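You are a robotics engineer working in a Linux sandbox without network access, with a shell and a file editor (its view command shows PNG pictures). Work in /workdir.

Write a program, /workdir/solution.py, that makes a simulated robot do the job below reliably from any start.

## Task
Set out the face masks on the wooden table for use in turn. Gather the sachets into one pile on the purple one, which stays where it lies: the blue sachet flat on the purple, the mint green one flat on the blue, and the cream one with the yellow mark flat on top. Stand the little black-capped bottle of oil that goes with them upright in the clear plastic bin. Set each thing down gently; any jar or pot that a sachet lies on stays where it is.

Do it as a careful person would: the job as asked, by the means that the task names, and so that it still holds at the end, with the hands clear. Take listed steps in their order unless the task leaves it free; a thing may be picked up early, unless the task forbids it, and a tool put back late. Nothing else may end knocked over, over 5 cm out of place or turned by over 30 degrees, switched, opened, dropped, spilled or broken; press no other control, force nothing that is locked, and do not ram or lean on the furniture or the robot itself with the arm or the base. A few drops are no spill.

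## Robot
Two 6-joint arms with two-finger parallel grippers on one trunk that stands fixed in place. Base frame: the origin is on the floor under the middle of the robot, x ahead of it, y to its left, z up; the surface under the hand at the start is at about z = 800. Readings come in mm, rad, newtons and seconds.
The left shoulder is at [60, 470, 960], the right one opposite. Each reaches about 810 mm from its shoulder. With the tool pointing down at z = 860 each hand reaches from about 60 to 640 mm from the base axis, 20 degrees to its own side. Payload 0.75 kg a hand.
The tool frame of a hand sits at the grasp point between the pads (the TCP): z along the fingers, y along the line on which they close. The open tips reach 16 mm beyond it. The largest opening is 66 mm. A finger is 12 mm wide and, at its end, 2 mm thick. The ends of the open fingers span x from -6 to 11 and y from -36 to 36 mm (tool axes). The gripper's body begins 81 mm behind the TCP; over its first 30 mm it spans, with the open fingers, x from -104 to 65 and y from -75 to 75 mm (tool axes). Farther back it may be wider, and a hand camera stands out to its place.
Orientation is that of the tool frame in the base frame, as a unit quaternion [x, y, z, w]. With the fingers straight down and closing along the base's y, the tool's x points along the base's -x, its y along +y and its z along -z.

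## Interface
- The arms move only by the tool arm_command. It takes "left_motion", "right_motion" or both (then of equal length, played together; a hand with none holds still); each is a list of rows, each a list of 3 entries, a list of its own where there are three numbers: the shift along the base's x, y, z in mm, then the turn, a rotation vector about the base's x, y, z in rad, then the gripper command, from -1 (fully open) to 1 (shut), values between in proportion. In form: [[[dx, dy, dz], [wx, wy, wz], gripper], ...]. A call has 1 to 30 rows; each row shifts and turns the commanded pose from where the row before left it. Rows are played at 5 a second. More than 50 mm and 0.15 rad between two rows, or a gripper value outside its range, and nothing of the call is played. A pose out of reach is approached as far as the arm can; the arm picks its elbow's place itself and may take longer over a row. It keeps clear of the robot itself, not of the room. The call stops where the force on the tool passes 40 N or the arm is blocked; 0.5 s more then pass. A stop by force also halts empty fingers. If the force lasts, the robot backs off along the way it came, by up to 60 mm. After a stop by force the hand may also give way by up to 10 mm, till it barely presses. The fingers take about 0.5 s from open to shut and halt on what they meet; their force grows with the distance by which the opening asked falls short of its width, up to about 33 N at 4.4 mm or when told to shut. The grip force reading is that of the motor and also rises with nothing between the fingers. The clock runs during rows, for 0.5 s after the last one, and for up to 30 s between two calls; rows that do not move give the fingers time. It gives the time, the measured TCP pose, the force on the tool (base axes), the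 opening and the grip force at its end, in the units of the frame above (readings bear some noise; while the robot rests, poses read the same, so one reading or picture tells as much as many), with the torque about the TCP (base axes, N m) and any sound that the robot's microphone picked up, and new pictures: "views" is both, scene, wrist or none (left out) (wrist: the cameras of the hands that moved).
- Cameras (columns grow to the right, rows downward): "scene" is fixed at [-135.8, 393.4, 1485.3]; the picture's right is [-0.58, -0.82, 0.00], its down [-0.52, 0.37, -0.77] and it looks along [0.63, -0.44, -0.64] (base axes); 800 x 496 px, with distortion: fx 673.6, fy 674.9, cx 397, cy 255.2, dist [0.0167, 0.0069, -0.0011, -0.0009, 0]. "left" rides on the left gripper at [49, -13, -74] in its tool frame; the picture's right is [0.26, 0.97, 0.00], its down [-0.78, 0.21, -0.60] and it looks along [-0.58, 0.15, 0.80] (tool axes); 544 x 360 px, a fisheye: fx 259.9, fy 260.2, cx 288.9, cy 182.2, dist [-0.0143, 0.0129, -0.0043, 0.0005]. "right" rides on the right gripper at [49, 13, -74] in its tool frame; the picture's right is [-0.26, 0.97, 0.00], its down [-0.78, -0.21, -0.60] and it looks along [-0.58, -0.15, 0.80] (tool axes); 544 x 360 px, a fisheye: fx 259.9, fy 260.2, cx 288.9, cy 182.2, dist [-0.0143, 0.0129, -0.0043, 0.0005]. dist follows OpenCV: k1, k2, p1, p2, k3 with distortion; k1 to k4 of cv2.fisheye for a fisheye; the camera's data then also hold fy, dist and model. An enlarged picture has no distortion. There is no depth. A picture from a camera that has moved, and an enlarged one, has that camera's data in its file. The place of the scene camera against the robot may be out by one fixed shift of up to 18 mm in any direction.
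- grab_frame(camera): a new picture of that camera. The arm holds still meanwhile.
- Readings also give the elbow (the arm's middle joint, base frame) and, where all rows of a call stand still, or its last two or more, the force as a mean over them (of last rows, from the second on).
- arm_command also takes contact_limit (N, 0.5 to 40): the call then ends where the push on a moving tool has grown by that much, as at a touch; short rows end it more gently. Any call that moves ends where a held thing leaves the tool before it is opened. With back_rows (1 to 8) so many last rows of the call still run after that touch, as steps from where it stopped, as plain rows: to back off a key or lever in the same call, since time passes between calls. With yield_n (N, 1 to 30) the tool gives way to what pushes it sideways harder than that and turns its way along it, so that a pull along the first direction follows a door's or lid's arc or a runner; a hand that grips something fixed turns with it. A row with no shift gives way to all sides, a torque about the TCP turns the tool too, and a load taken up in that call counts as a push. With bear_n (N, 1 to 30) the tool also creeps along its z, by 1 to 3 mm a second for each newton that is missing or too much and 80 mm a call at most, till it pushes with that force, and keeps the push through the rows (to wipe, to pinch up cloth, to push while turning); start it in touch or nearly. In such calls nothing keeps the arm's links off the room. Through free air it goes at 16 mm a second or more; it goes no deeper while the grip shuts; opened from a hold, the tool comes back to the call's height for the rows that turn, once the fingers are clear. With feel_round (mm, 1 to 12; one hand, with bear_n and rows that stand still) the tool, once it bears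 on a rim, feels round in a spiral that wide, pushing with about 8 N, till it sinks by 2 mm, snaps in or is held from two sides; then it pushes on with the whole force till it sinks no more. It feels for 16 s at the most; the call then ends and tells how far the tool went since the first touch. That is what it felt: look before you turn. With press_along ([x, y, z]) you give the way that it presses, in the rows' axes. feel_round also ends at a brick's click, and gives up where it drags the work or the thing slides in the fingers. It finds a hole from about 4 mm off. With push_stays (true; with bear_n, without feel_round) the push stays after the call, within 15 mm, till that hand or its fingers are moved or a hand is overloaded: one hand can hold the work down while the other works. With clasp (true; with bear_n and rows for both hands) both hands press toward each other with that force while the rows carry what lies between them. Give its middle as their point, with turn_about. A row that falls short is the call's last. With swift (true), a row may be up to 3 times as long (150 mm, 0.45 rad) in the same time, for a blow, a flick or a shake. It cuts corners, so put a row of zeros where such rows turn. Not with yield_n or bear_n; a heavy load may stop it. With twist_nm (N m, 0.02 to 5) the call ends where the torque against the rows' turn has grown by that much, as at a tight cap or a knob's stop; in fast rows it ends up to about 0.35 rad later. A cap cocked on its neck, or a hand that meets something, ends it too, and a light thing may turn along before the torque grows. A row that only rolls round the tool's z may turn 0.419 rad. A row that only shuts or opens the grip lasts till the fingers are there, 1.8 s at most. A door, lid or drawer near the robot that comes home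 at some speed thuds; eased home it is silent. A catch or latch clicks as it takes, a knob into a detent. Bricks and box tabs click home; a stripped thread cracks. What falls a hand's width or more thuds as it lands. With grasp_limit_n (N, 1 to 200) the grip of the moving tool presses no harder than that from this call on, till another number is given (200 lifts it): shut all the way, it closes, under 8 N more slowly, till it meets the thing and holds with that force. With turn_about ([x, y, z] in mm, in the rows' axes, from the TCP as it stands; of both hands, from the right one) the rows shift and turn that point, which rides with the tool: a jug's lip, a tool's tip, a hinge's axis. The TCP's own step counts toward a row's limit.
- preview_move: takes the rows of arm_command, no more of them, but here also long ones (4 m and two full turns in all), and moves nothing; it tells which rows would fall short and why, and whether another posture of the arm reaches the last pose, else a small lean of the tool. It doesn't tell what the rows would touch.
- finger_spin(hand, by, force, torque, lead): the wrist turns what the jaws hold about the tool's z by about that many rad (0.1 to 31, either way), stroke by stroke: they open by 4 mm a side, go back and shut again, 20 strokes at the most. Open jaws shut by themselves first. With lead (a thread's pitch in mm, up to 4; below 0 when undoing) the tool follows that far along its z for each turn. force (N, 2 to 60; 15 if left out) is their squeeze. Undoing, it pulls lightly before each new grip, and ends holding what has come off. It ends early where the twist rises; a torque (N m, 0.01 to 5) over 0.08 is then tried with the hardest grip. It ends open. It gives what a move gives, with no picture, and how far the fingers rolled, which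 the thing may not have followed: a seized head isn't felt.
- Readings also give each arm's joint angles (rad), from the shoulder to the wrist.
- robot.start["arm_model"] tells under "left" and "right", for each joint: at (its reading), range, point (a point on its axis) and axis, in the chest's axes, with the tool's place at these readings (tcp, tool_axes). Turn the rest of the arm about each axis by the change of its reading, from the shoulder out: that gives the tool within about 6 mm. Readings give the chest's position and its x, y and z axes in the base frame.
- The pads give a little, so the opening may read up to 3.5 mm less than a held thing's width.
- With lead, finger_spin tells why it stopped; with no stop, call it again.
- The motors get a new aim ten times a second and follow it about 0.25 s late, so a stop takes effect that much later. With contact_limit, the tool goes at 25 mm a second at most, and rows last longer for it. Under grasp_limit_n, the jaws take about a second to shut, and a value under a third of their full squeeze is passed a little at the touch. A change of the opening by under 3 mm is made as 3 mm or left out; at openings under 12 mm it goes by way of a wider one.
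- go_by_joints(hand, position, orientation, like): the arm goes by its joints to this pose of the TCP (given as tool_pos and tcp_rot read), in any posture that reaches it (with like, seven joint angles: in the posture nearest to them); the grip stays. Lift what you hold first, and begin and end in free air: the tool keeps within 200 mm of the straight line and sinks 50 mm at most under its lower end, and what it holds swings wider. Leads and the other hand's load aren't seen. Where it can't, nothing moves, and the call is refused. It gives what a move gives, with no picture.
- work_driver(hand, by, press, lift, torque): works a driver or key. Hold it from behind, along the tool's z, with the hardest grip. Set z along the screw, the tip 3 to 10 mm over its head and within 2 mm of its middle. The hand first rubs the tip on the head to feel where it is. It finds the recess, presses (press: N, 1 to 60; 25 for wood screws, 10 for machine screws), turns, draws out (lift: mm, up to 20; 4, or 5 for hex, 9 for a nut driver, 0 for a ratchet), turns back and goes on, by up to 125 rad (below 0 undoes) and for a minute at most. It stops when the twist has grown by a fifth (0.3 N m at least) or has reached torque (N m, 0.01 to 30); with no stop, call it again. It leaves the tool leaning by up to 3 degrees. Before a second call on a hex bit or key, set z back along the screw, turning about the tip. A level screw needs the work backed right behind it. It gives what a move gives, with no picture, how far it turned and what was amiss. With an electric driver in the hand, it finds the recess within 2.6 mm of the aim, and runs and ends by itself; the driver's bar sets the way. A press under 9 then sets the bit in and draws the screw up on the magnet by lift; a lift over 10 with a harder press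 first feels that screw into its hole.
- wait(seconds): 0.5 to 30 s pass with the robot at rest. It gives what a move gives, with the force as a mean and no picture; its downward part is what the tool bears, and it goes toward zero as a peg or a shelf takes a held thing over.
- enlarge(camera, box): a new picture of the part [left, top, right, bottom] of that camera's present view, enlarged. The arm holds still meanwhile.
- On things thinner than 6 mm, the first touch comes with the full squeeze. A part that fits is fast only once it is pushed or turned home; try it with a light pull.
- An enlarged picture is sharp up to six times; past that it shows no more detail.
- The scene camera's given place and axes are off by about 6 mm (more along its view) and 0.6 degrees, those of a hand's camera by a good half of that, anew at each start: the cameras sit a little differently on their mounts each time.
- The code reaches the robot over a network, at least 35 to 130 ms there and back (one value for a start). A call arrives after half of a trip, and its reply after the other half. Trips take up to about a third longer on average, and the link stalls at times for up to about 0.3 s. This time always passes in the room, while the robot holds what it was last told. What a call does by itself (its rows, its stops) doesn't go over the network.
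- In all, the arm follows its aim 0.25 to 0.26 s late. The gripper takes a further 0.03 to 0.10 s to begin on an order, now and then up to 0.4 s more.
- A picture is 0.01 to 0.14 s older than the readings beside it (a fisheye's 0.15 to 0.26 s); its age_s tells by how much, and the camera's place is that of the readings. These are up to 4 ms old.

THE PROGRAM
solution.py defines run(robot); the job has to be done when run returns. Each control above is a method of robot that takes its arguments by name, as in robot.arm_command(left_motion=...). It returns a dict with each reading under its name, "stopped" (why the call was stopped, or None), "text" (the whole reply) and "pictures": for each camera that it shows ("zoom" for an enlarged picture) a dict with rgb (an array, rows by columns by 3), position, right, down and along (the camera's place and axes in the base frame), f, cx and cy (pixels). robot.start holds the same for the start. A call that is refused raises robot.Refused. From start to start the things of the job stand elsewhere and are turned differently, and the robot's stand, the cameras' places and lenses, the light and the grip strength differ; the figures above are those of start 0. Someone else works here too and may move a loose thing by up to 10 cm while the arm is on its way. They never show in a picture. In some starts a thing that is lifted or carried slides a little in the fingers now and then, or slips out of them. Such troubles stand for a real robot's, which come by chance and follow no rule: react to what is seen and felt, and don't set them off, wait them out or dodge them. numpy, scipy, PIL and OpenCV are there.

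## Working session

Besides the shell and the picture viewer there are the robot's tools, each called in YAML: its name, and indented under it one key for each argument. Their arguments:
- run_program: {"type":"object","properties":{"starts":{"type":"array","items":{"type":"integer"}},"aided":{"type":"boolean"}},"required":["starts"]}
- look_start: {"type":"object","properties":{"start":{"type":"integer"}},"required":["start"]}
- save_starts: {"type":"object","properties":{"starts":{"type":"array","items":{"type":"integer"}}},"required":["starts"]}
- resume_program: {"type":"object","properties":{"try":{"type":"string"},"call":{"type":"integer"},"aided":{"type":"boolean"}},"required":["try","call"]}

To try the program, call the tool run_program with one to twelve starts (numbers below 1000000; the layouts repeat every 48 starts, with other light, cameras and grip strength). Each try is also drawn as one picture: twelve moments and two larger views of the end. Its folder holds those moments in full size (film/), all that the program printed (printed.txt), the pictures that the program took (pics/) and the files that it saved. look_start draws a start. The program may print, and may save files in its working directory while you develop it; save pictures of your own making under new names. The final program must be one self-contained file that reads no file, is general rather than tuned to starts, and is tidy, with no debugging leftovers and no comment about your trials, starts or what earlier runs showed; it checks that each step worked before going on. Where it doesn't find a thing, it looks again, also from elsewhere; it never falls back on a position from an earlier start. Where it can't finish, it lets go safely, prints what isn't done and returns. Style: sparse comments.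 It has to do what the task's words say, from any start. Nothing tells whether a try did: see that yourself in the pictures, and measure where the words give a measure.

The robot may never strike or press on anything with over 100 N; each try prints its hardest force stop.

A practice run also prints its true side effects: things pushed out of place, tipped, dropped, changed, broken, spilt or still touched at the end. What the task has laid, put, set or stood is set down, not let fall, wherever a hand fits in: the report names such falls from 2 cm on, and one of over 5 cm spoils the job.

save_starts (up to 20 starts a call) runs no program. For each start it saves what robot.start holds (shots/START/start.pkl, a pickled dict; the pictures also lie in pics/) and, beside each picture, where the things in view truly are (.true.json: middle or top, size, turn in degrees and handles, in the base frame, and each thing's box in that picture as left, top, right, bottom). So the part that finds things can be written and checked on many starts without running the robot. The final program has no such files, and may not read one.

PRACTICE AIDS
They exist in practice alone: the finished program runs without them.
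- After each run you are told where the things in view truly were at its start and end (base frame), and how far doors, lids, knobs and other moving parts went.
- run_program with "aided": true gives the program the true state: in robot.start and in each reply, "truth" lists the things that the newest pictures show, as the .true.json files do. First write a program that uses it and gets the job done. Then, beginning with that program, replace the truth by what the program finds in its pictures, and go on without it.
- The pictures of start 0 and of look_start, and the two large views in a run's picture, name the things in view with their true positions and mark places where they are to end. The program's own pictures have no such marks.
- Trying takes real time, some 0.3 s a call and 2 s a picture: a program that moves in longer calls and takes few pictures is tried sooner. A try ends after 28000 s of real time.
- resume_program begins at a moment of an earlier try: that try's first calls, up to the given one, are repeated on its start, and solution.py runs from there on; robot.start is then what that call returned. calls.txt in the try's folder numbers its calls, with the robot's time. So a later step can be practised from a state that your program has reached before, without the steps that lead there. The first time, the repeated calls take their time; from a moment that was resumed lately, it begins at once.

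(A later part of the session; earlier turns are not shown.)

```bash
cd /workdir; ls; wc -l src/*.py dev/*.py; cat src/a_geom.py src/b_arm.py
```

```text
__pycache__
dev
pics
runs
shots
solution.py
src
start0
tools
view
  123 src/a_geom.py
  106 src/b_arm.py
  167 src/c_vision.py
   80 src/c_world.py
   74 src/c_x_search.py
  233 src/d_plan.py
  193 src/e_job.py
   12 dev/aid.py
   66 dev/arm.py
   93 dev/base.py
   25 dev/e1.py
   32 dev/e2.py
   16 dev/e3.py
   41 dev/e4.py
   38 dev/e5.py
   52 dev/e6.py
   26 dev/hook.py
   32 dev/ld.py
   46 dev/lib.py
   47 dev/spy.py
   18 dev/tplan.py
   99 dev/vis.py
   69 dev/x1.py
   19 dev/x2.py
 1707 total
"""Piles the face mask sachets on the purple one and stands the oil bottle in the clear bin."""
from collections import namedtuple
from itertools import product

import cv2
import numpy as np
from scipy.spatial.transform import Rotation

# Sizes of the things, in mm. A thing's place is [x, y, z, yaw of its long side].
TABLE = 800.
SACHET = np.array([79., 57.5, 2.5])
STAND_HEIGHTS = (0., 53., 95.)
STAND_RADIUS = 37.
BOTTLE_RADIUS, BOTTLE_HEIGHT = 16., 83.
CAP_RADIUS, CAP_HEIGHT = 12., 18.
BIN = np.array([103., 73., 37.5])
ORDER = ('purple', 'blue', 'mint', 'cream')

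UP = np.array([0., 0., 1.])
DEG = np.pi / 180


class Trouble(Exception):
    """A step did not go as planned."""


def turn(vector):
    return Rotation.from_rotvec(vector).as_matrix()


def turn_of(matrix):
    return Rotation.from_matrix(matrix).as_rotvec()


def about(axis, angle):
    i, j = (axis + 1) % 3, (axis + 2) % 3
    matrix = np.zeros(np.shape(angle) + (3, 3))
    matrix[..., axis, axis] = 1
    matrix[..., i, i] = matrix[..., j, j] = np.cos(angle)
    matrix[..., j, i] = np.sin(angle)
    matrix[..., i, j] = -np.sin(angle)
    return matrix


def level(angle):
    return np.array([np.cos(angle), np.sin(angle), 0.])


def wrap(angle, period=2 * np.pi):
    return (angle + period / 2) % period - period / 2


def norm(vector):
    return np.linalg.norm(vector, axis=-1)


def placed(place, points):
    return points @ about(2, place[3]).T + place[:3]


# ---------------------------------------------------------------- kinematics

UPPER_ARM, ELBOW_SKEW, FOREARM, HAND, TIP = 305.85, .1959, 300., 199.8, 15.
LOW = np.array([-3.054, -1.815, .035, -3.054, 0., -3.054])
HIGH = np.array([3.054, 1.2217, 2.75, 3.054, 2.199, 3.054])
SHOULDER = {'left': np.array([60., 470., 960.]), 'right': np.array([60., -470., 960.])}
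SENSE = {'left': np.array([-1., 1, 1, -1, 1, -1]), 'right': np.ones(6)}
OUTWARD = {'left': 1, 'right': -1}


def links(side, joints):
    q = (joints * SENSE[side]).T
    waist = about(2, q[0])
    elbow = SHOULDER[side] + UPPER_ARM * (waist @ about(1, q[1] + ELBOW_SKEW))[..., 2]
    forearm = waist @ about(1, q[1] + q[2])
    return elbow, elbow + FOREARM * forearm[..., 2], forearm @ about(2, q[3]) @ about(1, q[4]) @ about(2, q[5])


def forward(side, joints):
    _, wrist, axes = links(side, joints)
    return wrist + HAND * axes[..., 2], axes


def inverse(side, tcp, axes):
    """Joint angles for tool poses, and the wrist's distance from the shoulder."""
    wrist = tcp - HAND * axes[..., 2] - SHOULDER[side]
    x, y, z = wrist.T
    span = norm(wrist)
    bend = np.arccos(np.clip((span ** 2 - UPPER_ARM ** 2 - FOREARM ** 2) / (2 * UPPER_ARM * FOREARM), -1, 1))
    raised = np.arctan2(np.hypot(x, y), z) - np.arctan2(FOREARM * np.sin(bend), UPPER_ARM + FOREARM * np.cos(bend))
    waist = np.arctan2(y, x)
    m = np.swapaxes(about(2, waist) @ about(1, raised + bend), -1, -2) @ axes
    q = [waist, raised - ELBOW_SKEW, bend + ELBOW_SKEW, np.arctan2(m[..., 1, 2], m[..., 0, 2]),
         np.arccos(np.clip(m[..., 2, 2], -1, 1)), np.arctan2(m[..., 2, 1], -m[..., 2, 0])]
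    return np.stack(q, -1) * SENSE[side], span


# A waypoint is [x, y, z of the fingertips' middle, heading, pitch below level, opening].
# A hold tells how the tool is rolled about its fingers and leant about its closing line.
Hold = namedtuple('Hold', 'side roll lean')


def waypoint(tip, heading, pitch, opening):
    return np.array([*tip, heading, pitch, opening], float)


def shifted(point, shift):
    return point + np.r_[shift, 0, 0, 0]


def poses(hold, way):
    axes = (about(2, way[..., 3]) @ about(1, np.pi / 2 + way[..., 4])
            @ about(2, hold.roll) @ about(1, hold.lean))
    return way[..., :3] - TIP * axes[..., 2], axes


def refine(way, step, swing):
    way = np.asarray(way)
    points = [way[:1]]
    for a, b in zip(way, way[1:]):
        count = int(max(norm(b[:3] - a[:3]) / step, np.abs(b[3:5] - a[3:5]).max() / swing)) + 1
        points.append(np.linspace(a, b, count + 1)[1:])
    return np.concatenate(points)


# ---------------------------------------------------------------- moving an arm

class Arm:
    """One arm. Its joints truly stand `offsets` beyond their readings, and the hand a further `slack` away."""

    def __init__(self, robot, side):
        self.robot, self.side, self.reading = robot, side, robot.start
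        self.offsets, self.slack, self.opening = np.zeros(6), np.zeros(3), 66.
        self.anchor()

    def anchor(self):
        self.aim, self.trend, self.bias = self.read_pose(), np.zeros(6), np.zeros((2, 6))

    def read(self, name):
        return np.array(self.reading[f'{self.side}_{name}'], float)

    def read_pose(self):
        return self.read('tool_pos'), Rotation.from_quat(self.read('tcp_rot')).as_matrix()

    def true_pose(self):
        tcp, axes = forward(self.side, self.joints + self.offsets)
        return tcp + self.slack, axes

    @property
    def joints(self):
        return np.delete(self.read('joint angles'), 2)

    def lag(self, q):
        """How far friction and weight leave each joint from its command, given the way it last moved."""
        reach = UPPER_ARM * np.sin(q[1] + ELBOW_SKEW) + FOREARM * np.sin(q[1] + q[2])
        rising = np.array([-3.5, 4, -2, -7, -6, -7]) / 1000 + self.bias[0]
        falling = np.array([3.5, .1 * reach, 14, 7, 6, 7]) / 1000 + self.bias[1]
        return (rising * (1 + self.trend) + falling * (1 - self.trend)) / 2

    def play(self, aims, openings, **options):
        for first in range(0, len(aims), 30):
            rows = []
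            for (tcp, axes), opening in zip(aims[first:first + 30], openings[first:]):
                rows.append([(tcp - self.aim[0]).tolist(), turn_of(axes @ self.aim[1].T).tolist(), float(1 - opening / 33)])
                self.aim, self.opening = (tcp, axes), opening
            self.reading = self.robot.arm_command(**{self.side + '_motion': rows}, **options)
            if self.reading['stopped'] or 'out of reach' in self.reading['text']:
                self.anchor()
                raise Trouble(f"the {self.side} arm stopped: {self.reading['stopped'] or 'out of reach'}")

    def follow(self, path, openings, **options):
        aims, widths, before, (tcp, axes) = [], [], self.joints, self.aim
        for q, opening in zip(path, openings):
            self.trend, before = np.clip(self.trend + (q - before) / .002, -1, 1), q
            goal, goal_axes = forward(self.side, q - self.lag(q))
            swing = turn_of(goal_axes @ axes.T)
            count = int(max(norm(goal - tcp) / 48, norm(swing) / .145)) + 1
            aims += [(tcp + (goal - tcp) * t, turn(swing * t) @ axes) for t in np.arange(1, count + 1) / count]
            widths += [opening] * count
            tcp, axes = goal, goal_axes
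        self.play(aims, widths, **options)

    def settle(self, q):
        goal, goal_axes = forward(self.side, q)
        for _ in range(2):
            tcp, axes = forward(self.side, self.joints)
            if norm(tcp - goal) < 1.8 and norm(turn_of(axes @ goal_axes.T)) < .02:
                break
            miss = np.clip(self.joints - q, -.015, .015)
            self.bias += .7 * miss * [self.trend > .9, self.trend < -.9]
            self.follow([q], [self.opening])

    def solve(self, hold, way):
        tcp, axes = poses(hold, way)
        joints, span = inverse(self.side, tcp - self.slack, axes)
        joints = joints - self.offsets
        joints[..., 2] = np.maximum(joints[..., 2], ELBOW_SKEW + .12)
        if span.max() > 606 or (joints < LOW).any() or (joints > HIGH).any():
            raise Trouble(f'the {self.side} arm cannot take up a planned pose')
        return joints

    def go(self, hold, way, step=12., exact=False, **options):
        """Goes along waypoints, the first being about where the hand is."""
        way = refine(way, step, step / 200)
        path = self.solve(hold, way)
        if np.abs(np.diff(np.r_[[self.joints], path], axis=0)).max() > .6:
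            raise Trouble(f'the {self.side} wrist would have to flip')
        self.follow(path[1:], way[1:, 5], **options)
        if exact:
            self.settle(path[-1])

    def swing(self, goal, opening, solids):
        """Goes by the joints, with the shoulder raised on the way as far as is needed to clear things."""
        count = int(np.abs(goal - self.joints).max() / .09) + 3
        straight, arch = np.linspace(self.joints, goal, count), np.sin(np.linspace(0, np.pi, count)) ** .6
        paths = [straight - np.outer(arch, [0, lift, 0, 0, 0, 0]) for lift in (0, .12, .25, .4)]
        path = min(paths, key=lambda path: room_cost(self.side, path + self.offsets, np.full(count, 66.), solids, 45))
        self.bias[:], self.slack[:] = 0, 0
        self.follow(path[1:], np.linspace(self.opening, opening, count)[1:])

    def grip(self, opening, rows=4, **options):
        self.play([self.aim] * rows, np.linspace(self.opening, opening, rows + 1)[1:], **options)

    def pause(self, seconds=.5):
        self.reading = self.robot.wait(seconds=seconds)

    def shoot(self):
        self.pause()
        return Shot(self.robot.grab_frame(camera=self.side)['pictures'][self.side], self)
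```

```bash
cd /workdir; cat src/c_vision.py src/c_world.py src/c_x_search.py
```

```text
# ---------------------------------------------------------------- seeing

# Colours as log(R/G), log(B/G), counted from the table's wood.
HUES = {'purple': (.04, .50), 'blue': (-.222, .52), 'mint': (-.255, .32), 'cream': (-.12, .20)}
GREY = np.array([-.10, .32])


def project(camera, points):
    x, y, z = np.moveaxis((points - camera['position']) @ np.c_[camera['right'], camera['down'], camera['along']], -1, 0)
    radius = np.hypot(x, y) + 1e-9
    angle = np.arctan2(radius, z)
    scale = angle * np.polyval([*camera['dist'][3::-1], 1], angle ** 2) / radius
    return np.stack([camera['f'] * x * scale + camera['cx'], camera['fy'] * y * scale + camera['cy']], -1)


def sample(image, pixels):
    count = pixels.size // 2
    rows = np.zeros((count // 1000 + 1, 1000, 2), np.float32)
    rows.reshape(-1, 2)[:count] = np.clip(pixels.reshape(-1, 2), -9, 9999)
    values = cv2.remap(image, rows, None, cv2.INTER_LINEAR).reshape(-1, *image.shape[2:])
    return values[:count].reshape(pixels.shape[:-1] + image.shape[2:])


def blank(image, pixels, margin):
    hull = cv2.convexHull(np.clip(pixels, -3000, 3000).reshape(-1, 2).astype(np.int32))
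    cv2.fillConvexPoly(image, hull, 0)
    cv2.polylines(image, [hull], True, 0, 2 * margin)


def outline(half, corner, spacing):
    """Points on the straight sides of a rounded rectangle, and their outward normals."""
    points, normals = [], []
    for axis, sign in product((0, 1), (1, -1)):
        normal, along = sign * np.eye(3)[1 - axis], np.eye(3)[axis]
        for t in np.linspace(-1, 1, int(2 * (half[axis] - corner) / spacing) + 1):
            points.append(normal * half + along * t * (half[axis] - corner))
            normals.append(normal)
    return np.array(points), np.array(normals)


EDGE, EDGE_NORMAL = outline(SACHET, 11, 5.7)
FACE = np.stack(np.meshgrid(np.linspace(-72, 72, 13), np.linspace(-50, 50, 9), 0.), -1).reshape(-1, 3)


class Shot:
    """A picture from a hand, and where its camera truly was."""

    def __init__(self, camera, arm):
        self.camera, self.side, self.joints, self.members = camera, arm.side, arm.joints, {}
        self.read_tcp, self.read_axes = arm.read_pose()
        self.model_tcp, self.model_axes = forward(self.side, self.joints)
        self.tcp, self.tilt, self.slack = self.read_tcp, np.eye(3), np.zeros(6)
        self.rgb = cv2.GaussianBlur(camera['rgb'].astype(np.float32), (0, 0), .7) + 1
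        hue = np.log(self.rgb[..., ::2] / self.rgb[..., 1:2])
        smooth = cv2.blur(hue, (5, 5))
        wood = (smooth[..., 0] - smooth[..., 1] > .25) & (smooth[..., 0] < .22) & (self.rgb[..., 1] > 25)
        if wood.mean() < .005:
            raise Trouble('a picture shows no table')
        self.hue = hue - np.median(smooth[wood], 0)
        self.light = self.rgb[..., 1] / np.median(self.rgb[..., 1][wood])
        row, column = np.indices(wood.shape)
        self.clear = (np.hypot(column - camera['cx'], row - camera['cy']) < 1.05 * camera['f']).astype(np.float32)
        finger = FINGER * [1.1, 1, 1] + [0, arm.read('width') / 2, 0]
        for sign in (1, -1):
            blank(self.clear, project(camera, finger * [1, sign, 1] @ self.read_axes.T + self.read_tcp), 5)

    def calibrate(self, calibration):
        """Takes joint offsets, and the shift and turn of the camera on its mount."""
        tcp, axes = forward(self.side, self.joints + calibration[:6])
        self.tcp = self.read_tcp + tcp - self.model_tcp + axes @ calibration[6:9] + self.slack[:3]
        self.tilt = turn(self.slack[3:]) @ axes @ turn(calibration[9:]) @ self.model_axes.T

    def member(self, name):
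        """How well each pixel has that sachet's colour, which its print draws towards grey."""
        if name not in self.members:
            offset, fade = self.hue - HUES[name], GREY - HUES[name]
            share = np.clip(offset @ fade / (fade @ fade), -.5, .35)
            match = np.clip((.11 - norm(offset - share[..., None] * fade)) / .06, 0, 1)
            self.members[name] = (match * np.clip((self.light - .25) / .15, 0, 1)).astype(np.float32)
        return self.members[name]

    def printed(self, name):
        """Where the colour is that sachet's and bears print, as the floor doesn't."""
        member, light = self.member(name), np.log(self.light)
        inner = cv2.erode(cv2.blur(member, (5, 5)) * self.clear, np.ones((7, 7)))
        detail = np.abs(cv2.GaussianBlur(light, (0, 0), 1) - cv2.GaussianBlur(light, (0, 0), 3))
        density = cv2.GaussianBlur(detail * inner, (0, 0), 8) / (cv2.GaussianBlur(inner, (0, 0), 8) + .02)
        return member * np.clip(density / .006 - 1, 0, 1)

    def black(self):
        return np.clip((.7 - self.light) / .2, 0, 1) * np.clip((self.hue[..., 1] - .08) / .14, 0, 1)

    def lines(self, sachets):
        """Thin dark or grey lines, which is all that shows of clear plastic."""
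        kernel = cv2.getStructuringElement(cv2.MORPH_ELLIPSE, (7, 7))
        depth = sum(weight * np.minimum(cv2.morphologyEx(image, cv2.MORPH_BLACKHAT, kernel) / .08, 1)
                    for image, weight in ((np.log(self.light), 1), (-self.hue[..., 1], .7))) * (self.light > .25)
        depth -= cv2.GaussianBlur(depth, (0, 0), 5)
        for place in sachets.values():
            blank(depth, self.pixels(placed(place, EDGE + 4 * EDGE_NORMAL)), 4)
        return depth

    def pixels(self, points):
        return project(self.camera, (points - self.tcp) @ self.tilt + self.read_tcp)

    @property
    def eye(self):
        return self.tilt @ (self.camera['position'] - self.read_tcp) + self.tcp

    def covered(self, points, sachets, name=None):
        """Which points lie behind one of the other sachets."""
        eye, hidden = self.eye, np.zeros(points.shape[:-1], bool)
        for other, place in sachets.items():
            if other != name:
                share = (place[2] - eye[2]) / (points[..., 2] - eye[2])
                local = (eye + share[..., None] * (points - eye) - place[:3]) @ about(2, place[3])
                hidden |= (share > 0) & (share < 1) & (np.abs(local[..., :2]) < SACHET[:2] + 3).all(-1)
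        return hidden

    def shows(self, points, sachets, name=None):
        return (sample(self.clear, self.pixels(points)) > .99) & ~self.covered(points, sachets, name)

    def profiles(self, points, normals, offsets):
        """Pixels on short lines across an outline, with the outline's own pixels and normals in the picture."""
        at = self.pixels(points)
        along = self.pixels(points + np.cross(normals, UP)) - at
        along /= norm(along)[:, None] + 1e-9
        across = along[:, ::-1] * [1, -1]
        across *= np.sign(((self.pixels(points + normals) - at) * across).sum(1))[:, None]
        lines = at[:, None] + offsets[:, None] * across[:, None]
        return lines[:, :, None] + np.array([[-1], [0], [1]]) * along[:, None, None], at, across

    def sachet_edges(self, name, sachets, reach):
        """Points of the sachet's outline that show within `reach` pixels of their place, their pixels and normals."""
        points, half = placed(sachets[name], EDGE), 6
        offsets = np.arange(-reach - half / 2, reach + half / 2 + .1, .5)
        lines, at, across = self.profiles(points, EDGE_NORMAL @ about(2, sachets[name][3]).T, offsets)
        total = np.pad(sample(self.member(name), lines).mean(2).cumsum(1), ((0, 0), (1, 0)))
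        step = (2 * total[:, half:-half] - total[:, :-2 * half] - total[:, 2 * half:]) / half
        start = np.argmax(step - .15 * np.abs(offsets[half:1 - half]) / reach, 1)
        each = np.arange(len(points))
        window = lines[each[:, None], start[:, None] + np.arange(2 * half)]
        colour = sample(self.rgb, window).mean(2)
        inside, outside = colour[:, :2].mean(1), colour[:, -2:].mean(1)
        change = inside - outside
        share = ((colour - outside[:, None]) * change[:, None]).sum(-1) / (norm(change)[:, None] ** 2 + 1e-6)
        found = offsets[start] - .25 + np.clip(share, 0, 1).sum(1) / 2
        behind_robot = (outside[:, 1] < .45 * inside[:, 1]) & (outside[:, 2] > .85 * outside[:, 1])
        good = ((step[each, start] > .45) & (sample(self.clear, window).min((1, 2)) > .99)
                & ~behind_robot & ~self.covered(points, sachets, name))
        return EDGE[good], (at + found[:, None] * across)[good], across[good]

    def align(self, sachets, span):
        """The slack that turns the camera, by up to `span`, to where the sachets' colours match best."""
        eye, angles = self.eye, np.linspace(-span, span, 2 * int(span / .012) + 1)
        swings = np.array([a * self.camera['right'] + b * self.camera['down'] for a, b in product(angles, angles)])
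        turns, scores = turn(swings), -.03 * norm(swings) / span
        for name, place in sachets.items():
            for pattern, weight in ((FACE, 1), ((EDGE + 8 * EDGE_NORMAL)[::2], -.7)):
                points = placed(place, pattern)
                pixels = self.pixels((points[~self.covered(points, sachets, name)] - eye) @ turns + eye)
                votes = (sample(self.member(name), pixels) - .3) * sample(self.clear, pixels)
                scores += weight * votes.sum(1) / len(pattern)
        best = np.argmax(scores)
        return np.r_[turns[best] @ (self.tcp - eye) + eye - self.tcp, swings[best]]


# ---------------------------------------------------------------- the estimate of the scene

SLOTS = {'left': slice(0, 12), 'right': slice(12, 24),
         **{name: slice(24 + 4 * i, 28 + 4 * i) for i, name in enumerate(ORDER + ('bottle', 'bin'))}}
ARM_DOUBT = [.02, .008, .01, .04, .03, .025] + [2.5] * 3 + [.005] * 3
SLACK_DOUBT = np.array([1.3] * 3 + [.004] * 3)


class World:
    """One Gaussian estimate of the arms' calibration and the things' places, bettered by each picture."""

    def __init__(self):
        self.mean, self.known = np.zeros(48), set()
        self.spread = np.diag(np.r_[ARM_DOUBT, ARM_DOUBT, np.ones(24)] ** 2)

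    def __getitem__(self, name):
        return self.mean[SLOTS[name]].copy()

    def put(self, name, place, doubt):
        slot = SLOTS[name]
        self.spread[slot], self.spread[:, slot] = 0, 0
        self.mean[slot], self.spread[slot, slot] = place, np.diag(np.square(doubt))
        self.known.add(name)

    def put_beside(self, name, place):
        """Notes a thing so that it shares in later corrections to the purple sachet's place."""
        self.put(name, place, [1, 1, 1, .01])
        own, other = np.r_[SLOTS[name]][:2], np.r_[SLOTS['purple']][:2]
        self.spread[own] += self.spread[other]
        self.spread[:, own] += self.spread[:, other]

    def copy(self):
        twin = World()
        twin.mean, twin.spread, twin.known = self.mean.copy(), self.spread.copy(), set(self.known)
        return twin

    def doubt(self, name):
        return np.sqrt(self.spread.diagonal()[SLOTS[name]])

    @property
    def sachets(self):
        return {name: self[name] for name in ORDER if name in self.known}

    def aim(self, shot):
        shot.slack = np.zeros(6)
        shot.calibrate(self[shot.side])
        span = np.clip(3 * self.doubt(shot.side)[3:6].max(), .025, .14)
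        shot.slack = shot.align(self.sachets, span)
        shot.calibrate(self[shot.side])

    def update(self, shot, names, reaches=(16, 10, 5, 3)):
        """Fits the estimate to the outlines of the named things; tells for each which outline points fit."""
        if not names:
            return {}
        expected = np.r_[self.mean, np.zeros(6)]
        used = np.concatenate([np.r_[SLOTS[name]] for name in (shot.side, *names)] + [np.arange(48, 54)])
        firmness = np.diag(np.r_[np.zeros(48), SLACK_DOUBT ** -2])
        firmness[:48, :48] = np.linalg.inv(self.spread)

        def misses(trial):
            self.mean, shot.slack = trial[:48], trial[48:]
            shot.calibrate(self[shot.side])
            return [((shot.pixels(placed(self[name], points)) - pixels) * normals).sum(1)
                    for name, (points, pixels, normals) in edges.items()]

        values = np.r_[self.mean, shot.slack]
        for reach in reaches:
            edges = {name: shot.sachet_edges(name, self.sachets, reach) for name in names}
            for _ in range(3):
                miss = np.concatenate(misses(values))
                slope = np.zeros((54, len(miss)))
                slope[used] = [(np.concatenate(misses(values + step)) - miss) / 1e-5 for step in np.eye(54)[used] * 1e-5]
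                weighted = slope / (1 + (5 * miss / reach) ** 2)
                curvature = firmness + weighted @ slope.T
                values = values - np.linalg.solve(curvature, weighted @ miss + firmness @ (values - expected))
            left_over = misses(values)
        self.spread = np.linalg.inv(curvature)[:48, :48]
        return {name: edges[name][0][np.abs(miss) < 1.2] for name, miss in zip(names, left_over)}


# ---------------------------------------------------------------- searching the table

CELL = 2.5
PLAN = np.stack(np.meshgrid(np.arange(120, 900, CELL), np.arange(-560, 680, CELL), 0., indexing='ij'), -1)[:, :, 0]


def rim_distance(points, half, radius):
    """How far points lie outside a rounded rectangle."""
    corner = np.abs(points[..., :2]) - half[:2] + radius
    return norm(np.maximum(corner, 0)) + np.minimum(corner.max(-1), 0) - radius


def from_above(shot, evidence, height, sachets):
    """What a picture holds for each cell of a level plane; nothing where that is hidden."""
    points = PLAN + height * UP
    return sample(evidence * shot.clear, shot.pixels(points)) * ~shot.covered(points, sachets)


def best_match(layers, yaws):
    """The score, x, y and yaw at which (map, template as a function of local points) pairs match best."""
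    best, reach = (-np.inf,), np.arange(-52, 53) * CELL
    window = np.stack(np.meshgrid(reach, reach, 0., indexing='ij'), -1)[:, :, 0]
    for yaw in yaws:
        scores = sum(cv2.filter2D(values, -1, template(window @ about(2, yaw)).astype(np.float32),
                                  borderType=cv2.BORDER_CONSTANT) for values, template in layers)
        cell = np.unravel_index(np.argmax(scores), scores.shape)
        best = max(best, (scores[cell], *PLAN[cell][:2], yaw))
    return best


def filled(half, radius, gap, width):
    """A template that asks for a shape with nothing like it in a band around."""
    def template(points):
        distance = rim_distance(points, half, radius)
        inside, band = distance < -1, (distance > gap) & (distance < gap + width)
        return inside / inside.sum() - band / band.sum()
    return template


def drawn(half, radius):
    def template(points):
        line = np.maximum(1 - np.abs(rim_distance(points, half, radius)) / 3, 0)
        return line / line.sum()
    return template


def search_sachet(shot, name, heights, others):
    """The best score and place for each height, best first."""
    found, evidence = [], shot.printed(name) - .3
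    for height in heights:
        values = from_above(shot, evidence, height, others)
        score, x, y, yaw = best_match([(values, filled(SACHET, 8, 3, 14))], np.arange(0, 180, 12) * DEG)
        found.append((score, np.array([x, y, height, yaw])))
    return sorted(found, key=lambda item: -item[0])


def search_bottle(shots, sachets, height=TABLE + BOTTLE_HEIGHT):
    values = sum(from_above(shot, shot.black() - .3, height - 2, sachets) for shot in shots)
    score, x, y, _ = best_match([(values, filled(np.full(2, CAP_RADIUS), CAP_RADIUS, 6, 12))], [0])
    return score, np.array([x, y, height, 0])


def search_bin(shots, sachets):
    layers = [(sum(from_above(shot, shot.lines(sachets), TABLE + height, sachets) for shot in shots), drawn(half, 16))
              for height, half in ((2 * BIN[2] - 3, BIN - 1), (3, BIN - 10))]
    rough = best_match(layers, np.arange(0, 180, 3) * DEG)[3]
    score, x, y, yaw = best_match(layers, rough + np.arange(-2, 3) * DEG)
    return score, np.array([x, y, TABLE + BIN[2], yaw])


def sides_seen(points):
    return sum((np.abs(points[:, axis] - sign * SACHET[axis]) < .1).sum() >= 4 for axis in (0, 1) for sign in (1, -1))
```

```bash
cd /workdir; cat src/d_plan.py src/e_job.py
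```

```text
# ---------------------------------------------------------------- planning

Solid = namedtuple('Solid', 'place half radius hollow', defaults=(False,))
PLATFORM = Solid(np.array([-120., 0., 783., 0.]), np.array([300., 620., 50.]), 0.)
CARRY_HEIGHT = 1030.
BITE, SLIP = 18., 3.


def box_skin(*spans, pitch=13.):
    axes = [np.linspace(a, b, int(abs(b - a) / pitch) + 2) for a, b in spans]
    grid = np.stack(np.meshgrid(*axes, indexing='ij'), -1)
    inner = np.zeros(grid.shape[:3], bool)
    inner[1:-1, 1:-1, 1:-1] = True
    return grid[~inner]


def body_skin(side):
    wrist = [[42 * np.cos(a), 42 * np.sin(a), z] for a in np.arange(16) * np.pi / 8 for z in range(-240, -140, 16)]
    return np.concatenate([box_skin((-23, 19), (-75, 75), (-99, -74)),
                           box_skin((-113, -42), (-22, 22), (-137, -90)),
                           box_skin((-42, 10), (-26, 26), (-137, -99)),
                           box_skin((19, 63), -OUTWARD[side] * np.array([4, 29]), (-98, -74)), wrist])


def finger_skin():
    tip = np.array([[x, y, TIP] for x in (-6, 0, 6) for y in (0, 2)])
    root = np.array([[x, y, -48] for x in (-28, 0, 26) for y in (6, 26)])
    return np.concatenate([*np.linspace(tip, root, 7), root - 13 * UP, root - 26 * UP])


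BODY = {side: body_skin(side) for side in SHOULDER}
FINGER = finger_skin()


def cylinder(centre, radius, height):
    return Solid(np.array([centre[0], centre[1], TABLE + height / 2, 0.]), np.array([radius, radius, height / 2]), radius)


def clearance(points, solids):
    points = points.reshape(-1, 3)
    points = points[points[:, 2] < TABLE + 150]
    least = 50.
    for solid in solids:
        local = np.abs((points - solid.place[:3]) @ about(2, solid.place[3]))
        local = local[(local < solid.half + least).all(1)]
        if len(local):
            sideways = rim_distance(local, solid.half, solid.radius)
            if solid.hollow:
                sideways = np.abs(sideways + 3) - 3
            gaps = np.stack([sideways, local[:, 2] - solid.half[2]], 1)
            least = min(least, (norm(np.maximum(gaps, 0)) + np.minimum(gaps.max(1), 0)).min())
    return least


def squeeze(margin, least, ample):
    """The cost of a margin: nothing when ample, 10 at the least, endless below that."""
    return np.inf if margin < least else 10 * (max(ample - margin, 0) / (ample - least)) ** 2


def room_cost(side, joints, openings, solids, ample=22):
    elbow, wrist, axes = links(side, joints)
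    tcp = wrist + HAND * axes[..., 2]
    finger = FINGER + np.multiply.outer(openings / 2, [0, 1, 0])[:, None]
    fingers = np.concatenate([finger, finger * [1, -1, 1]], 1) @ np.swapaxes(axes, 1, 2) + tcp[:, None]
    body = BODY[side] @ np.swapaxes(axes, 1, 2) + tcp[:, None]
    forearm = np.linspace(wrist, elbow, 8) - 40 * UP
    cost = squeeze(body[..., 2].min() - TABLE, 6, 16)
    if np.isfinite(cost):
        cost += squeeze(min(clearance(part, solids) for part in (body, fingers, forearm)), 4, ample)
    return cost


def way_cost(hold, way, solids):
    way = refine(way, 20, .15)
    joints, span = inverse(hold.side, *poses(hold, way))
    if len(way) > 1 and np.abs(np.diff(joints, axis=0)).max() > .55:
        return np.inf
    cost = (squeeze(600 - span.max(), 0, 25) + squeeze(joints[:, 4].min(), .2, .45)
            + squeeze(min((joints - LOW).min(), (HIGH - joints).min()), .08, .25))
    return cost + room_cost(hold.side, joints, way[:, 5], solids) if np.isfinite(cost) else cost


def cheapest(options, count=1):
    """The best of (prior cost, function giving further cost and result), working out as few as possible."""
    found = []
    for prior, work_out in sorted(options, key=lambda option: option[0]):
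        if len(found) >= count and prior >= found[count - 1][0]:
            break
        cost, result = work_out()
        if np.isfinite(cost):
            found = sorted(found + [(prior + cost, result)], key=lambda item: item[0])
    return found[:count]


def within_reach(hold, point, span=575.):
    """The waypoint, drawn level towards the shoulder if the arm would be stretched there."""
    tcp, axes = poses(hold, point)
    wrist = tcp - HAND * axes[:, 2] - SHOULDER[hold.side]
    excess = norm(wrist[:2]) - np.sqrt(max(span ** 2 - wrist[2] ** 2, 0))
    return shifted(point, -max(excess, 0) * level(np.arctan2(wrist[1], wrist[0])))


def carry(hold, start, end, solids):
    """The cheaper way round from one raised waypoint to another: its cost and the whole turns added to the heading."""
    near = start[3] + wrap(end[3] - start[3])
    ways = []
    for heading in (near, near - 2 * np.pi * np.sign(near - start[3])):
        way = refine([start, np.r_[end[:3], heading, end[4:]]], 60, .4)
        way = np.array([start] + [within_reach(hold, point) for point in way[1:]])
        ways.append((way_cost(hold, way, solids) + .5 * abs(heading - start[3]), way))
    return min(ways, key=lambda item: item[0])


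Grasp = namedtuple('Grasp', 'hold edge pitch hang')
Lay = namedtuple('Lay', 'turn pitch hang slide last_slope')


def grasp_way(grasp, place):
    """Waypoints that put one finger under an edge of a sachet, close on it and lift it till it hangs."""
    heading = place[3] + grasp.edge * np.pi / 2
    ahead, half = level(heading), SACHET[grasp.edge % 2]
    pinch = place[:3] - ahead * (half - BITE)
    opening = 46.
    under = pinch - UP * (8 + BITE * np.tan(grasp.pitch - 5 * DEG))
    across = ahead * np.sin(grasp.pitch) + UP * np.cos(grasp.pitch)
    inside = waypoint(under + across * opening / 2, heading, grasp.pitch, opening)
    hanging = pinch + UP * (2 * half - BITE + 36) + ahead * 20
    return np.array([within_reach(grasp.hold, shifted(inside, UP * 130 - ahead * 55)),
                     shifted(inside, UP * 60 - ahead * 38), shifted(inside, -ahead * 28), inside,
                     waypoint(pinch + UP * 6, heading, grasp.pitch, 14),
                     waypoint(pinch + UP * 56 + ahead * 10, heading, min(grasp.pitch + 12 * DEG, grasp.hang), 0),
                     waypoint(hanging, heading, grasp.hang, 0),
                     within_reach(grasp.hold, waypoint([*hanging[:2], max(hanging[2], CARRY_HEIGHT)], heading, grasp.hang, 0))])


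def droop(pitch):
    return np.interp(pitch / DEG, (30, 40, 70, 85), (56, 63, 86, 90)) * DEG


def lay_way(grasp, lay, pile):
    """Waypoints that land the hanging sachet's far edge on the pile and swing it down flat, and its slope at each."""
    heading = pile[3] + lay.turn
    ahead, half = level(heading), SACHET[grasp.edge % 2]
    free, steepest = 2 * half - BITE + SLIP, droop(lay.hang)
    far = pile[:3] + ahead * (half - 3) + UP * 7

    def at(slope, short):
        pitch = np.interp(slope, (30 * DEG, steepest), (lay.pitch, lay.hang))
        return waypoint(far - ahead * (short + free * np.cos(slope)) + UP * free * np.sin(slope), heading, pitch, 0)

    slopes = np.r_[np.linspace(steepest, 30 * DEG, 4), np.linspace(30 * DEG, lay.last_slope, 4)[1:]]
    arc = [at(slope, short) for slope, short in zip(slopes, lay.slide * np.array([1, 1, 1, 1, .3, 0, 0]))]
    above = [within_reach(grasp.hold, shifted(arc[0], UP * rise)) for rise in (CARRY_HEIGHT - arc[0][2], 40)]
    return np.array(above + arc), np.r_[steepest, steepest, slopes]


def release_way(last):
    ahead, pitch = level(last[3]), last[4]
    opened = np.r_[last[:3] + 7 * (ahead * np.sin(pitch) + UP * np.cos(pitch)), last[3:5], 14]
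    drawn = shifted(opened, -ahead * (BITE + 12))
    return np.array([last, opened, drawn, shifted(drawn, UP * 70 - ahead * 10), shifted(drawn, UP * 170 - ahead * 20)])


def sheet_points(grasp, way, slopes):
    half, width = SACHET[grasp.edge % 2], SACHET[1 - grasp.edge % 2]
    grid = np.stack(np.meshgrid(np.linspace(-BITE, 2 * half - BITE, 12), np.linspace(-width, width, 13), 0.), -1)
    rows = refine(np.c_[way[:, :4], slopes], 15, .15)
    return grid.reshape(-1, 3) @ np.swapaxes(about(2, rows[:, 3]) @ about(1, rows[:, 4]), 1, 2) + rows[:, None, :3]


def lay_options(grasp, pile, solids):
    def work_out(lay):
        way, slopes = lay_way(grasp, lay, pile)
        cost = way_cost(grasp.hold, way[-1:], solids)
        if np.isfinite(cost):
            cost = way_cost(grasp.hold, np.r_[way, release_way(way[-1])[1:]], solids)
        if np.isfinite(cost):
            cost += squeeze(clearance(sheet_points(grasp, way, slopes), solids), -6, 18)
        return cost, lay

    options = []
    pitches = (47, 70, 0), (57, 75, 1), (67, 80, 3), (78, 85, 6), (47, 50, 2), (57, 57, 2), (38, 40, 5)
    for step, (pitch, hang, strain), slide, slope in product(range(36), pitches, (0, 40, 75), (2, 14)):
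        lay = Lay(step * 10 * DEG, pitch * DEG, hang * DEG, slide, slope * DEG)
        askew = abs(wrap(lay.turn - grasp.edge * np.pi / 2, np.pi)) / DEG
        options.append((.25 * min(askew, 50) + strain + slide / 25 + slope / 5, lambda lay=lay: work_out(lay)))
    return options


def plan_sachet(place, pile, around_place, around_pile):
    def grasps(hold, long_edge):
        def work_out(grasp):
            return way_cost(hold, grasp_way(grasp, place), around_place), grasp

        return [(abs(pitch - 25) ** 1.3 / 6 + (70 - hang) / 12,
                 lambda grasp=Grasp(hold, edge, pitch * DEG, hang * DEG): work_out(grasp))
                for edge, pitch, hang in product(((0, 2), (1, 3))[long_edge], (18, 25, 32, 39, 46), (70, 48))]

    def work_out(hold, long_edge):
        best = np.inf, None
        takes = cheapest(grasps(hold, long_edge), 4)
        lays = cheapest(lay_options(takes[0][1], pile, around_pile), 3) if takes else []
        for (take_cost, grasp), (lay_cost, lay) in product(takes, lays):
            if take_cost + lay_cost < best[0]:
                cost = carry(hold, grasp_way(grasp, place)[-1], lay_way(grasp, lay, pile)[0][0], around_pile)[0]
                best = min(best, (take_cost + lay_cost + cost, (grasp, lay)), key=lambda item: item[0])
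        return best

    options = [(abs(lean) / 7 + 12 * (not long_edge) + 3 * (camera < 0),
                lambda hold=Hold(side, -camera * OUTWARD[side] * np.pi / 2, lean * DEG), long_edge=long_edge:
                work_out(hold, long_edge))
               for side, camera, lean, long_edge in product(SHOULDER, (1, -1), (0, -20, 20, -38, 38), (True, False))]
    found = cheapest(options)
    if not found:
        raise Trouble('there is no way to take the sachet to the pile')
    return found[0][1]


def viewpoints(side, target, distance):
    """The cost, side and joint angles of postures in which a hand's camera has the target in clear view."""
    hold, found = Hold(side, 0, 0), []
    bearing = np.arctan2(*(target - SHOULDER[side])[1::-1])
    for pitch, aside, farther in product((88, 76, 64, 52), (0, 35, -35), (0, 50, 100)):
        point = waypoint(np.zeros(3), bearing + aside * DEG, pitch * DEG, 66)
        axes = poses(hold, point)[1]
        sight = axes @ [-.22, 0, .975]
        point[:3] = target - sight * (distance + farther) - axes @ [49, -13 * OUTWARD[side], -74 - TIP]
        if point[2] > TABLE + 150:
            cost = way_cost(hold, point[None], ()) + (88 - pitch) / 6 + abs(aside) / 12 + farther / 20
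            found.append((cost, side, inverse(side, *poses(hold, point))[0]))
    return [view for view in found if np.isfinite(view[0])]


# ---------------------------------------------------------------- the job

OVERVIEW = ((400, 220), (570, 170), (420, -10), (380, -150), (510, -170))
WIDER = ((300, 80), (640, 20), (330, 340), (560, 350), (330, -280), (720, 200), (450, 480), (470, -320))
LOOSE = [30, 30, 20, .4]


class Job:
    def __init__(self, robot):
        self.world, self.shots, self.hints, self.stands, self.piled = World(), [], {}, {}, ['purple']
        self.arms = {side: Arm(robot, side) for side in SHOULDER}
        self.out, self.empty_force = {'left', 'right'}, {}

    def solids(self, without=None):
        world = self.world
        solids = [PLATFORM] + [stand for name, stand in self.stands.items() if name != without]
        for name, place in world.sachets.items():
            if name != without and place[2] > TABLE + 30:
                solids += [Solid(place, SACHET, 8.), cylinder(place, STAND_RADIUS, place[2] - TABLE)]
        if 'bottle' in world.known and without != 'bottle':
            solids.append(cylinder(world['bottle'], BOTTLE_RADIUS, BOTTLE_HEIGHT))
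        if 'bin' in world.known:
            solids.append(Solid(world['bin'], BIN, 16., without == 'bottle'))
        return solids

    def park(self, side):
        rest = waypoint([290, 540 * OUTWARD[side], 1090], 15 * DEG * OUTWARD[side], 80 * DEG, 66)
        self.arms[side].swing(inverse(side, *poses(Hold(side, 0, 0), rest))[0], 66, self.solids())
        self.out.discard(side)

    def use(self, side):
        for other in self.out - {side}:
            self.park(other)
        self.out.add(side)
        return self.arms[side]

    # ---- looking

    def identify(self, shot, name):
        """Looks for a sachet all over a picture; only a whole outline tells its height."""
        on_table = name == 'purple'
        heights = TABLE + SACHET[2] + np.array(STAND_HEIGHTS[:1] if on_table else STAND_HEIGHTS)
        doubt, slack = [30, 30, .5 if on_table else 20, .4], shot.slack
        for score, place in search_sachet(shot, name, heights, self.world.sachets):
            if score < .25:
                return
            self.hints[name] = max(self.hints.get(name, (0,)), (score, *place[:3]))
            trial = self.world.copy()
            trial.put(name, place, doubt)
            points = trial.update(shot, list(trial.sachets))[name]
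            shot.slack = slack
            shot.calibrate(self.world[shot.side])
            if score > .45 and len(points) >= 40 and sides_seen(points) >= (3 if on_table else 4):
                self.world.put(name, trial[name], doubt)
                return

    def look(self, arm, watch=None, held=None, seek=()):
        """Takes a picture into the estimate. Tells whether the watched sachet shows where it is thought to be."""
        shot = arm.shoot()
        if held is not None:
            shot.calibrate(self.world[arm.side])
            blank(shot.clear, shot.pixels(held), 12)
        self.world.aim(shot)
        for name in seek:
            if name not in self.world.known:
                self.identify(shot, name)
        worlds = [self.world]
        if watch in self.world.known:
            worlds.append(self.world.copy())
            worlds[1].put(watch, self.world[watch], [15, 15, 3, .2])
        fits, first = [], shot.slack
        for world in worlds:
            shot.slack = first
            shot.calibrate(world[arm.side])
            fits.append((len(world.update(shot, list(world.sachets)).get(watch, ())), shot.slack))
        moved = fits[-1][0] > 1.15 * fits[0][0] + 6
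        self.world, (count, shot.slack) = worlds[moved], fits[moved]
        shot.calibrate(self.world[arm.side])
        arm.offsets, arm.slack = self.world[arm.side][:6], shot.slack[:3].copy()
        self.shots.append(shot)
        if watch in self.world.known:
            return count >= .4 * shot.shows(placed(self.world[watch], EDGE), self.world.sachets, watch).sum() and count > 12
        return False

    def view(self, target, distance=340., choice=0, **options):
        views = [(cost + 3 * (side not in self.out), side, joints)
                 for side in SHOULDER for cost, side, joints in viewpoints(side, np.array(target, float), distance)]
        if not views:
            return False
        _, side, joints = sorted(views, key=lambda view: view[0])[choice % len(views)]
        arm = self.use(side)
        arm.swing(joints - arm.offsets, 66, self.solids())
        return self.look(arm, **options)

    def find_sachet(self, name):
        spots = iter(OVERVIEW + WIDER)
        for attempt in range(18):
            if name in self.world.known:
                return
            hint = self.hints.pop(name, None)
            if hint and attempt % 4 < 3:
                self.view(hint[1:], 380, 3 * (attempt % 4), seek=[name])
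            else:
                self.view([*next(spots, OVERVIEW[0]), TABLE + 30], 400, seek=[name])
        if name not in self.world.known:
            raise Trouble(f'the {name} sachet is not to be seen')

    def recent(self, count):
        for shot in self.shots[-count:]:
            shot.calibrate(self.world[shot.side])
        return self.shots[-count:]

    def survey(self):
        for spot in OVERVIEW:
            self.view([*spot, TABLE + 30], 400, seek=ORDER)
        for name in ORDER:
            self.find_sachet(name)
        shots = self.recent(len(self.shots))
        self.world.put_beside('bottle', search_bottle(shots, self.world.sachets)[1])
        self.world.put_beside('bin', search_bin(shots, self.world.sachets)[1])

    # ---- sachets

    def holds(self, arm):
        return arm.read('width') > .5 or arm.read('finger_force') > self.empty_force[arm.side] + 3

    def pile(self):
        places = np.array([self.world[name] for name in self.piled])
        return np.r_[places[:, :2].mean(0), TABLE + SACHET[2] * (2 * len(places) - 1), places[0, 3]]

    def pick(self, name, grasp):
        arm, hold = self.use(grasp.hold.side), grasp.hold

        def way():
            return grasp_way(grasp, self.world[name])

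        arm.swing(arm.solve(hold, way()[:1])[0], 46, self.solids())
        if arm.side not in self.empty_force:
            arm.grip(0)
            arm.pause(1)
            self.empty_force[arm.side] = arm.read('finger_force')
            arm.grip(46)
        for step in range(3):
            if not self.look(arm, watch=name) and step < 2:
                raise Trouble(f'the {name} sachet is not where it was')
            arm.go(hold, way()[step:step + 2], 12 if step < 2 else 8, exact=step > 0)
        way, place = way(), self.world[name]
        arm.go(hold, way[3:5], 3)
        arm.grip(0)
        arm.pause()
        self.world.known.discard(name)
        self.stands[name] = cylinder(place, STAND_RADIUS, place[2] - SACHET[2] - TABLE)
        if not self.holds(arm):
            raise Trouble(f'the fingers missed the {name} sachet')
        way[4, 5] = 0
        arm.go(hold, way[4:])
        return way[-1]

    def lay(self, name, grasp, lay, raised):
        arm, hold = self.arms[grasp.hold.side], grasp.hold
        carried = carry(hold, raised, lay_way(grasp, lay, self.pile())[0][0], self.solids())[1]
        arm.slack[:] = 0
        arm.go(hold, carried, 20)
        for step in range(2):
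            way, slopes = lay_way(grasp, lay, self.pile())
            self.look(arm, watch=self.piled[-1], held=sheet_points(grasp, way[step:step + 1], slopes[step:step + 1]))
            way = lay_way(grasp, lay, self.pile())[0]
            arm.go(hold, way[1:] if step else way[:2], 8 if step else 12, exact=True)
        away = release_way(way[-1])
        arm.go(hold, away[:2], 6)
        arm.go(hold, away[1:3], 5)
        arm.go(hold, away[2:], 15)
        pile = self.pile()
        self.world.put(name, pile + [0, 0, 2 * SACHET[2], lay.turn - grasp.edge * np.pi / 2], [12, 12, 1, .15])
        self.view(pile[:3], 300, watch=name)
        self.piled.append(name)

    def stack(self, name):
        grasp, lay = plan_sachet(self.world[name], self.pile(), self.solids(name), self.solids(name) + [
            cylinder(self.world[name], STAND_RADIUS, self.world[name][2] - TABLE)])
        self.lay(name, grasp, lay, self.pick(name, grasp))

    def do(self):
        self.use('left')
        self.survey()
        for name in ORDER[1:]:
            self.stack(name)


def run(robot):
    Job(robot).do()
```

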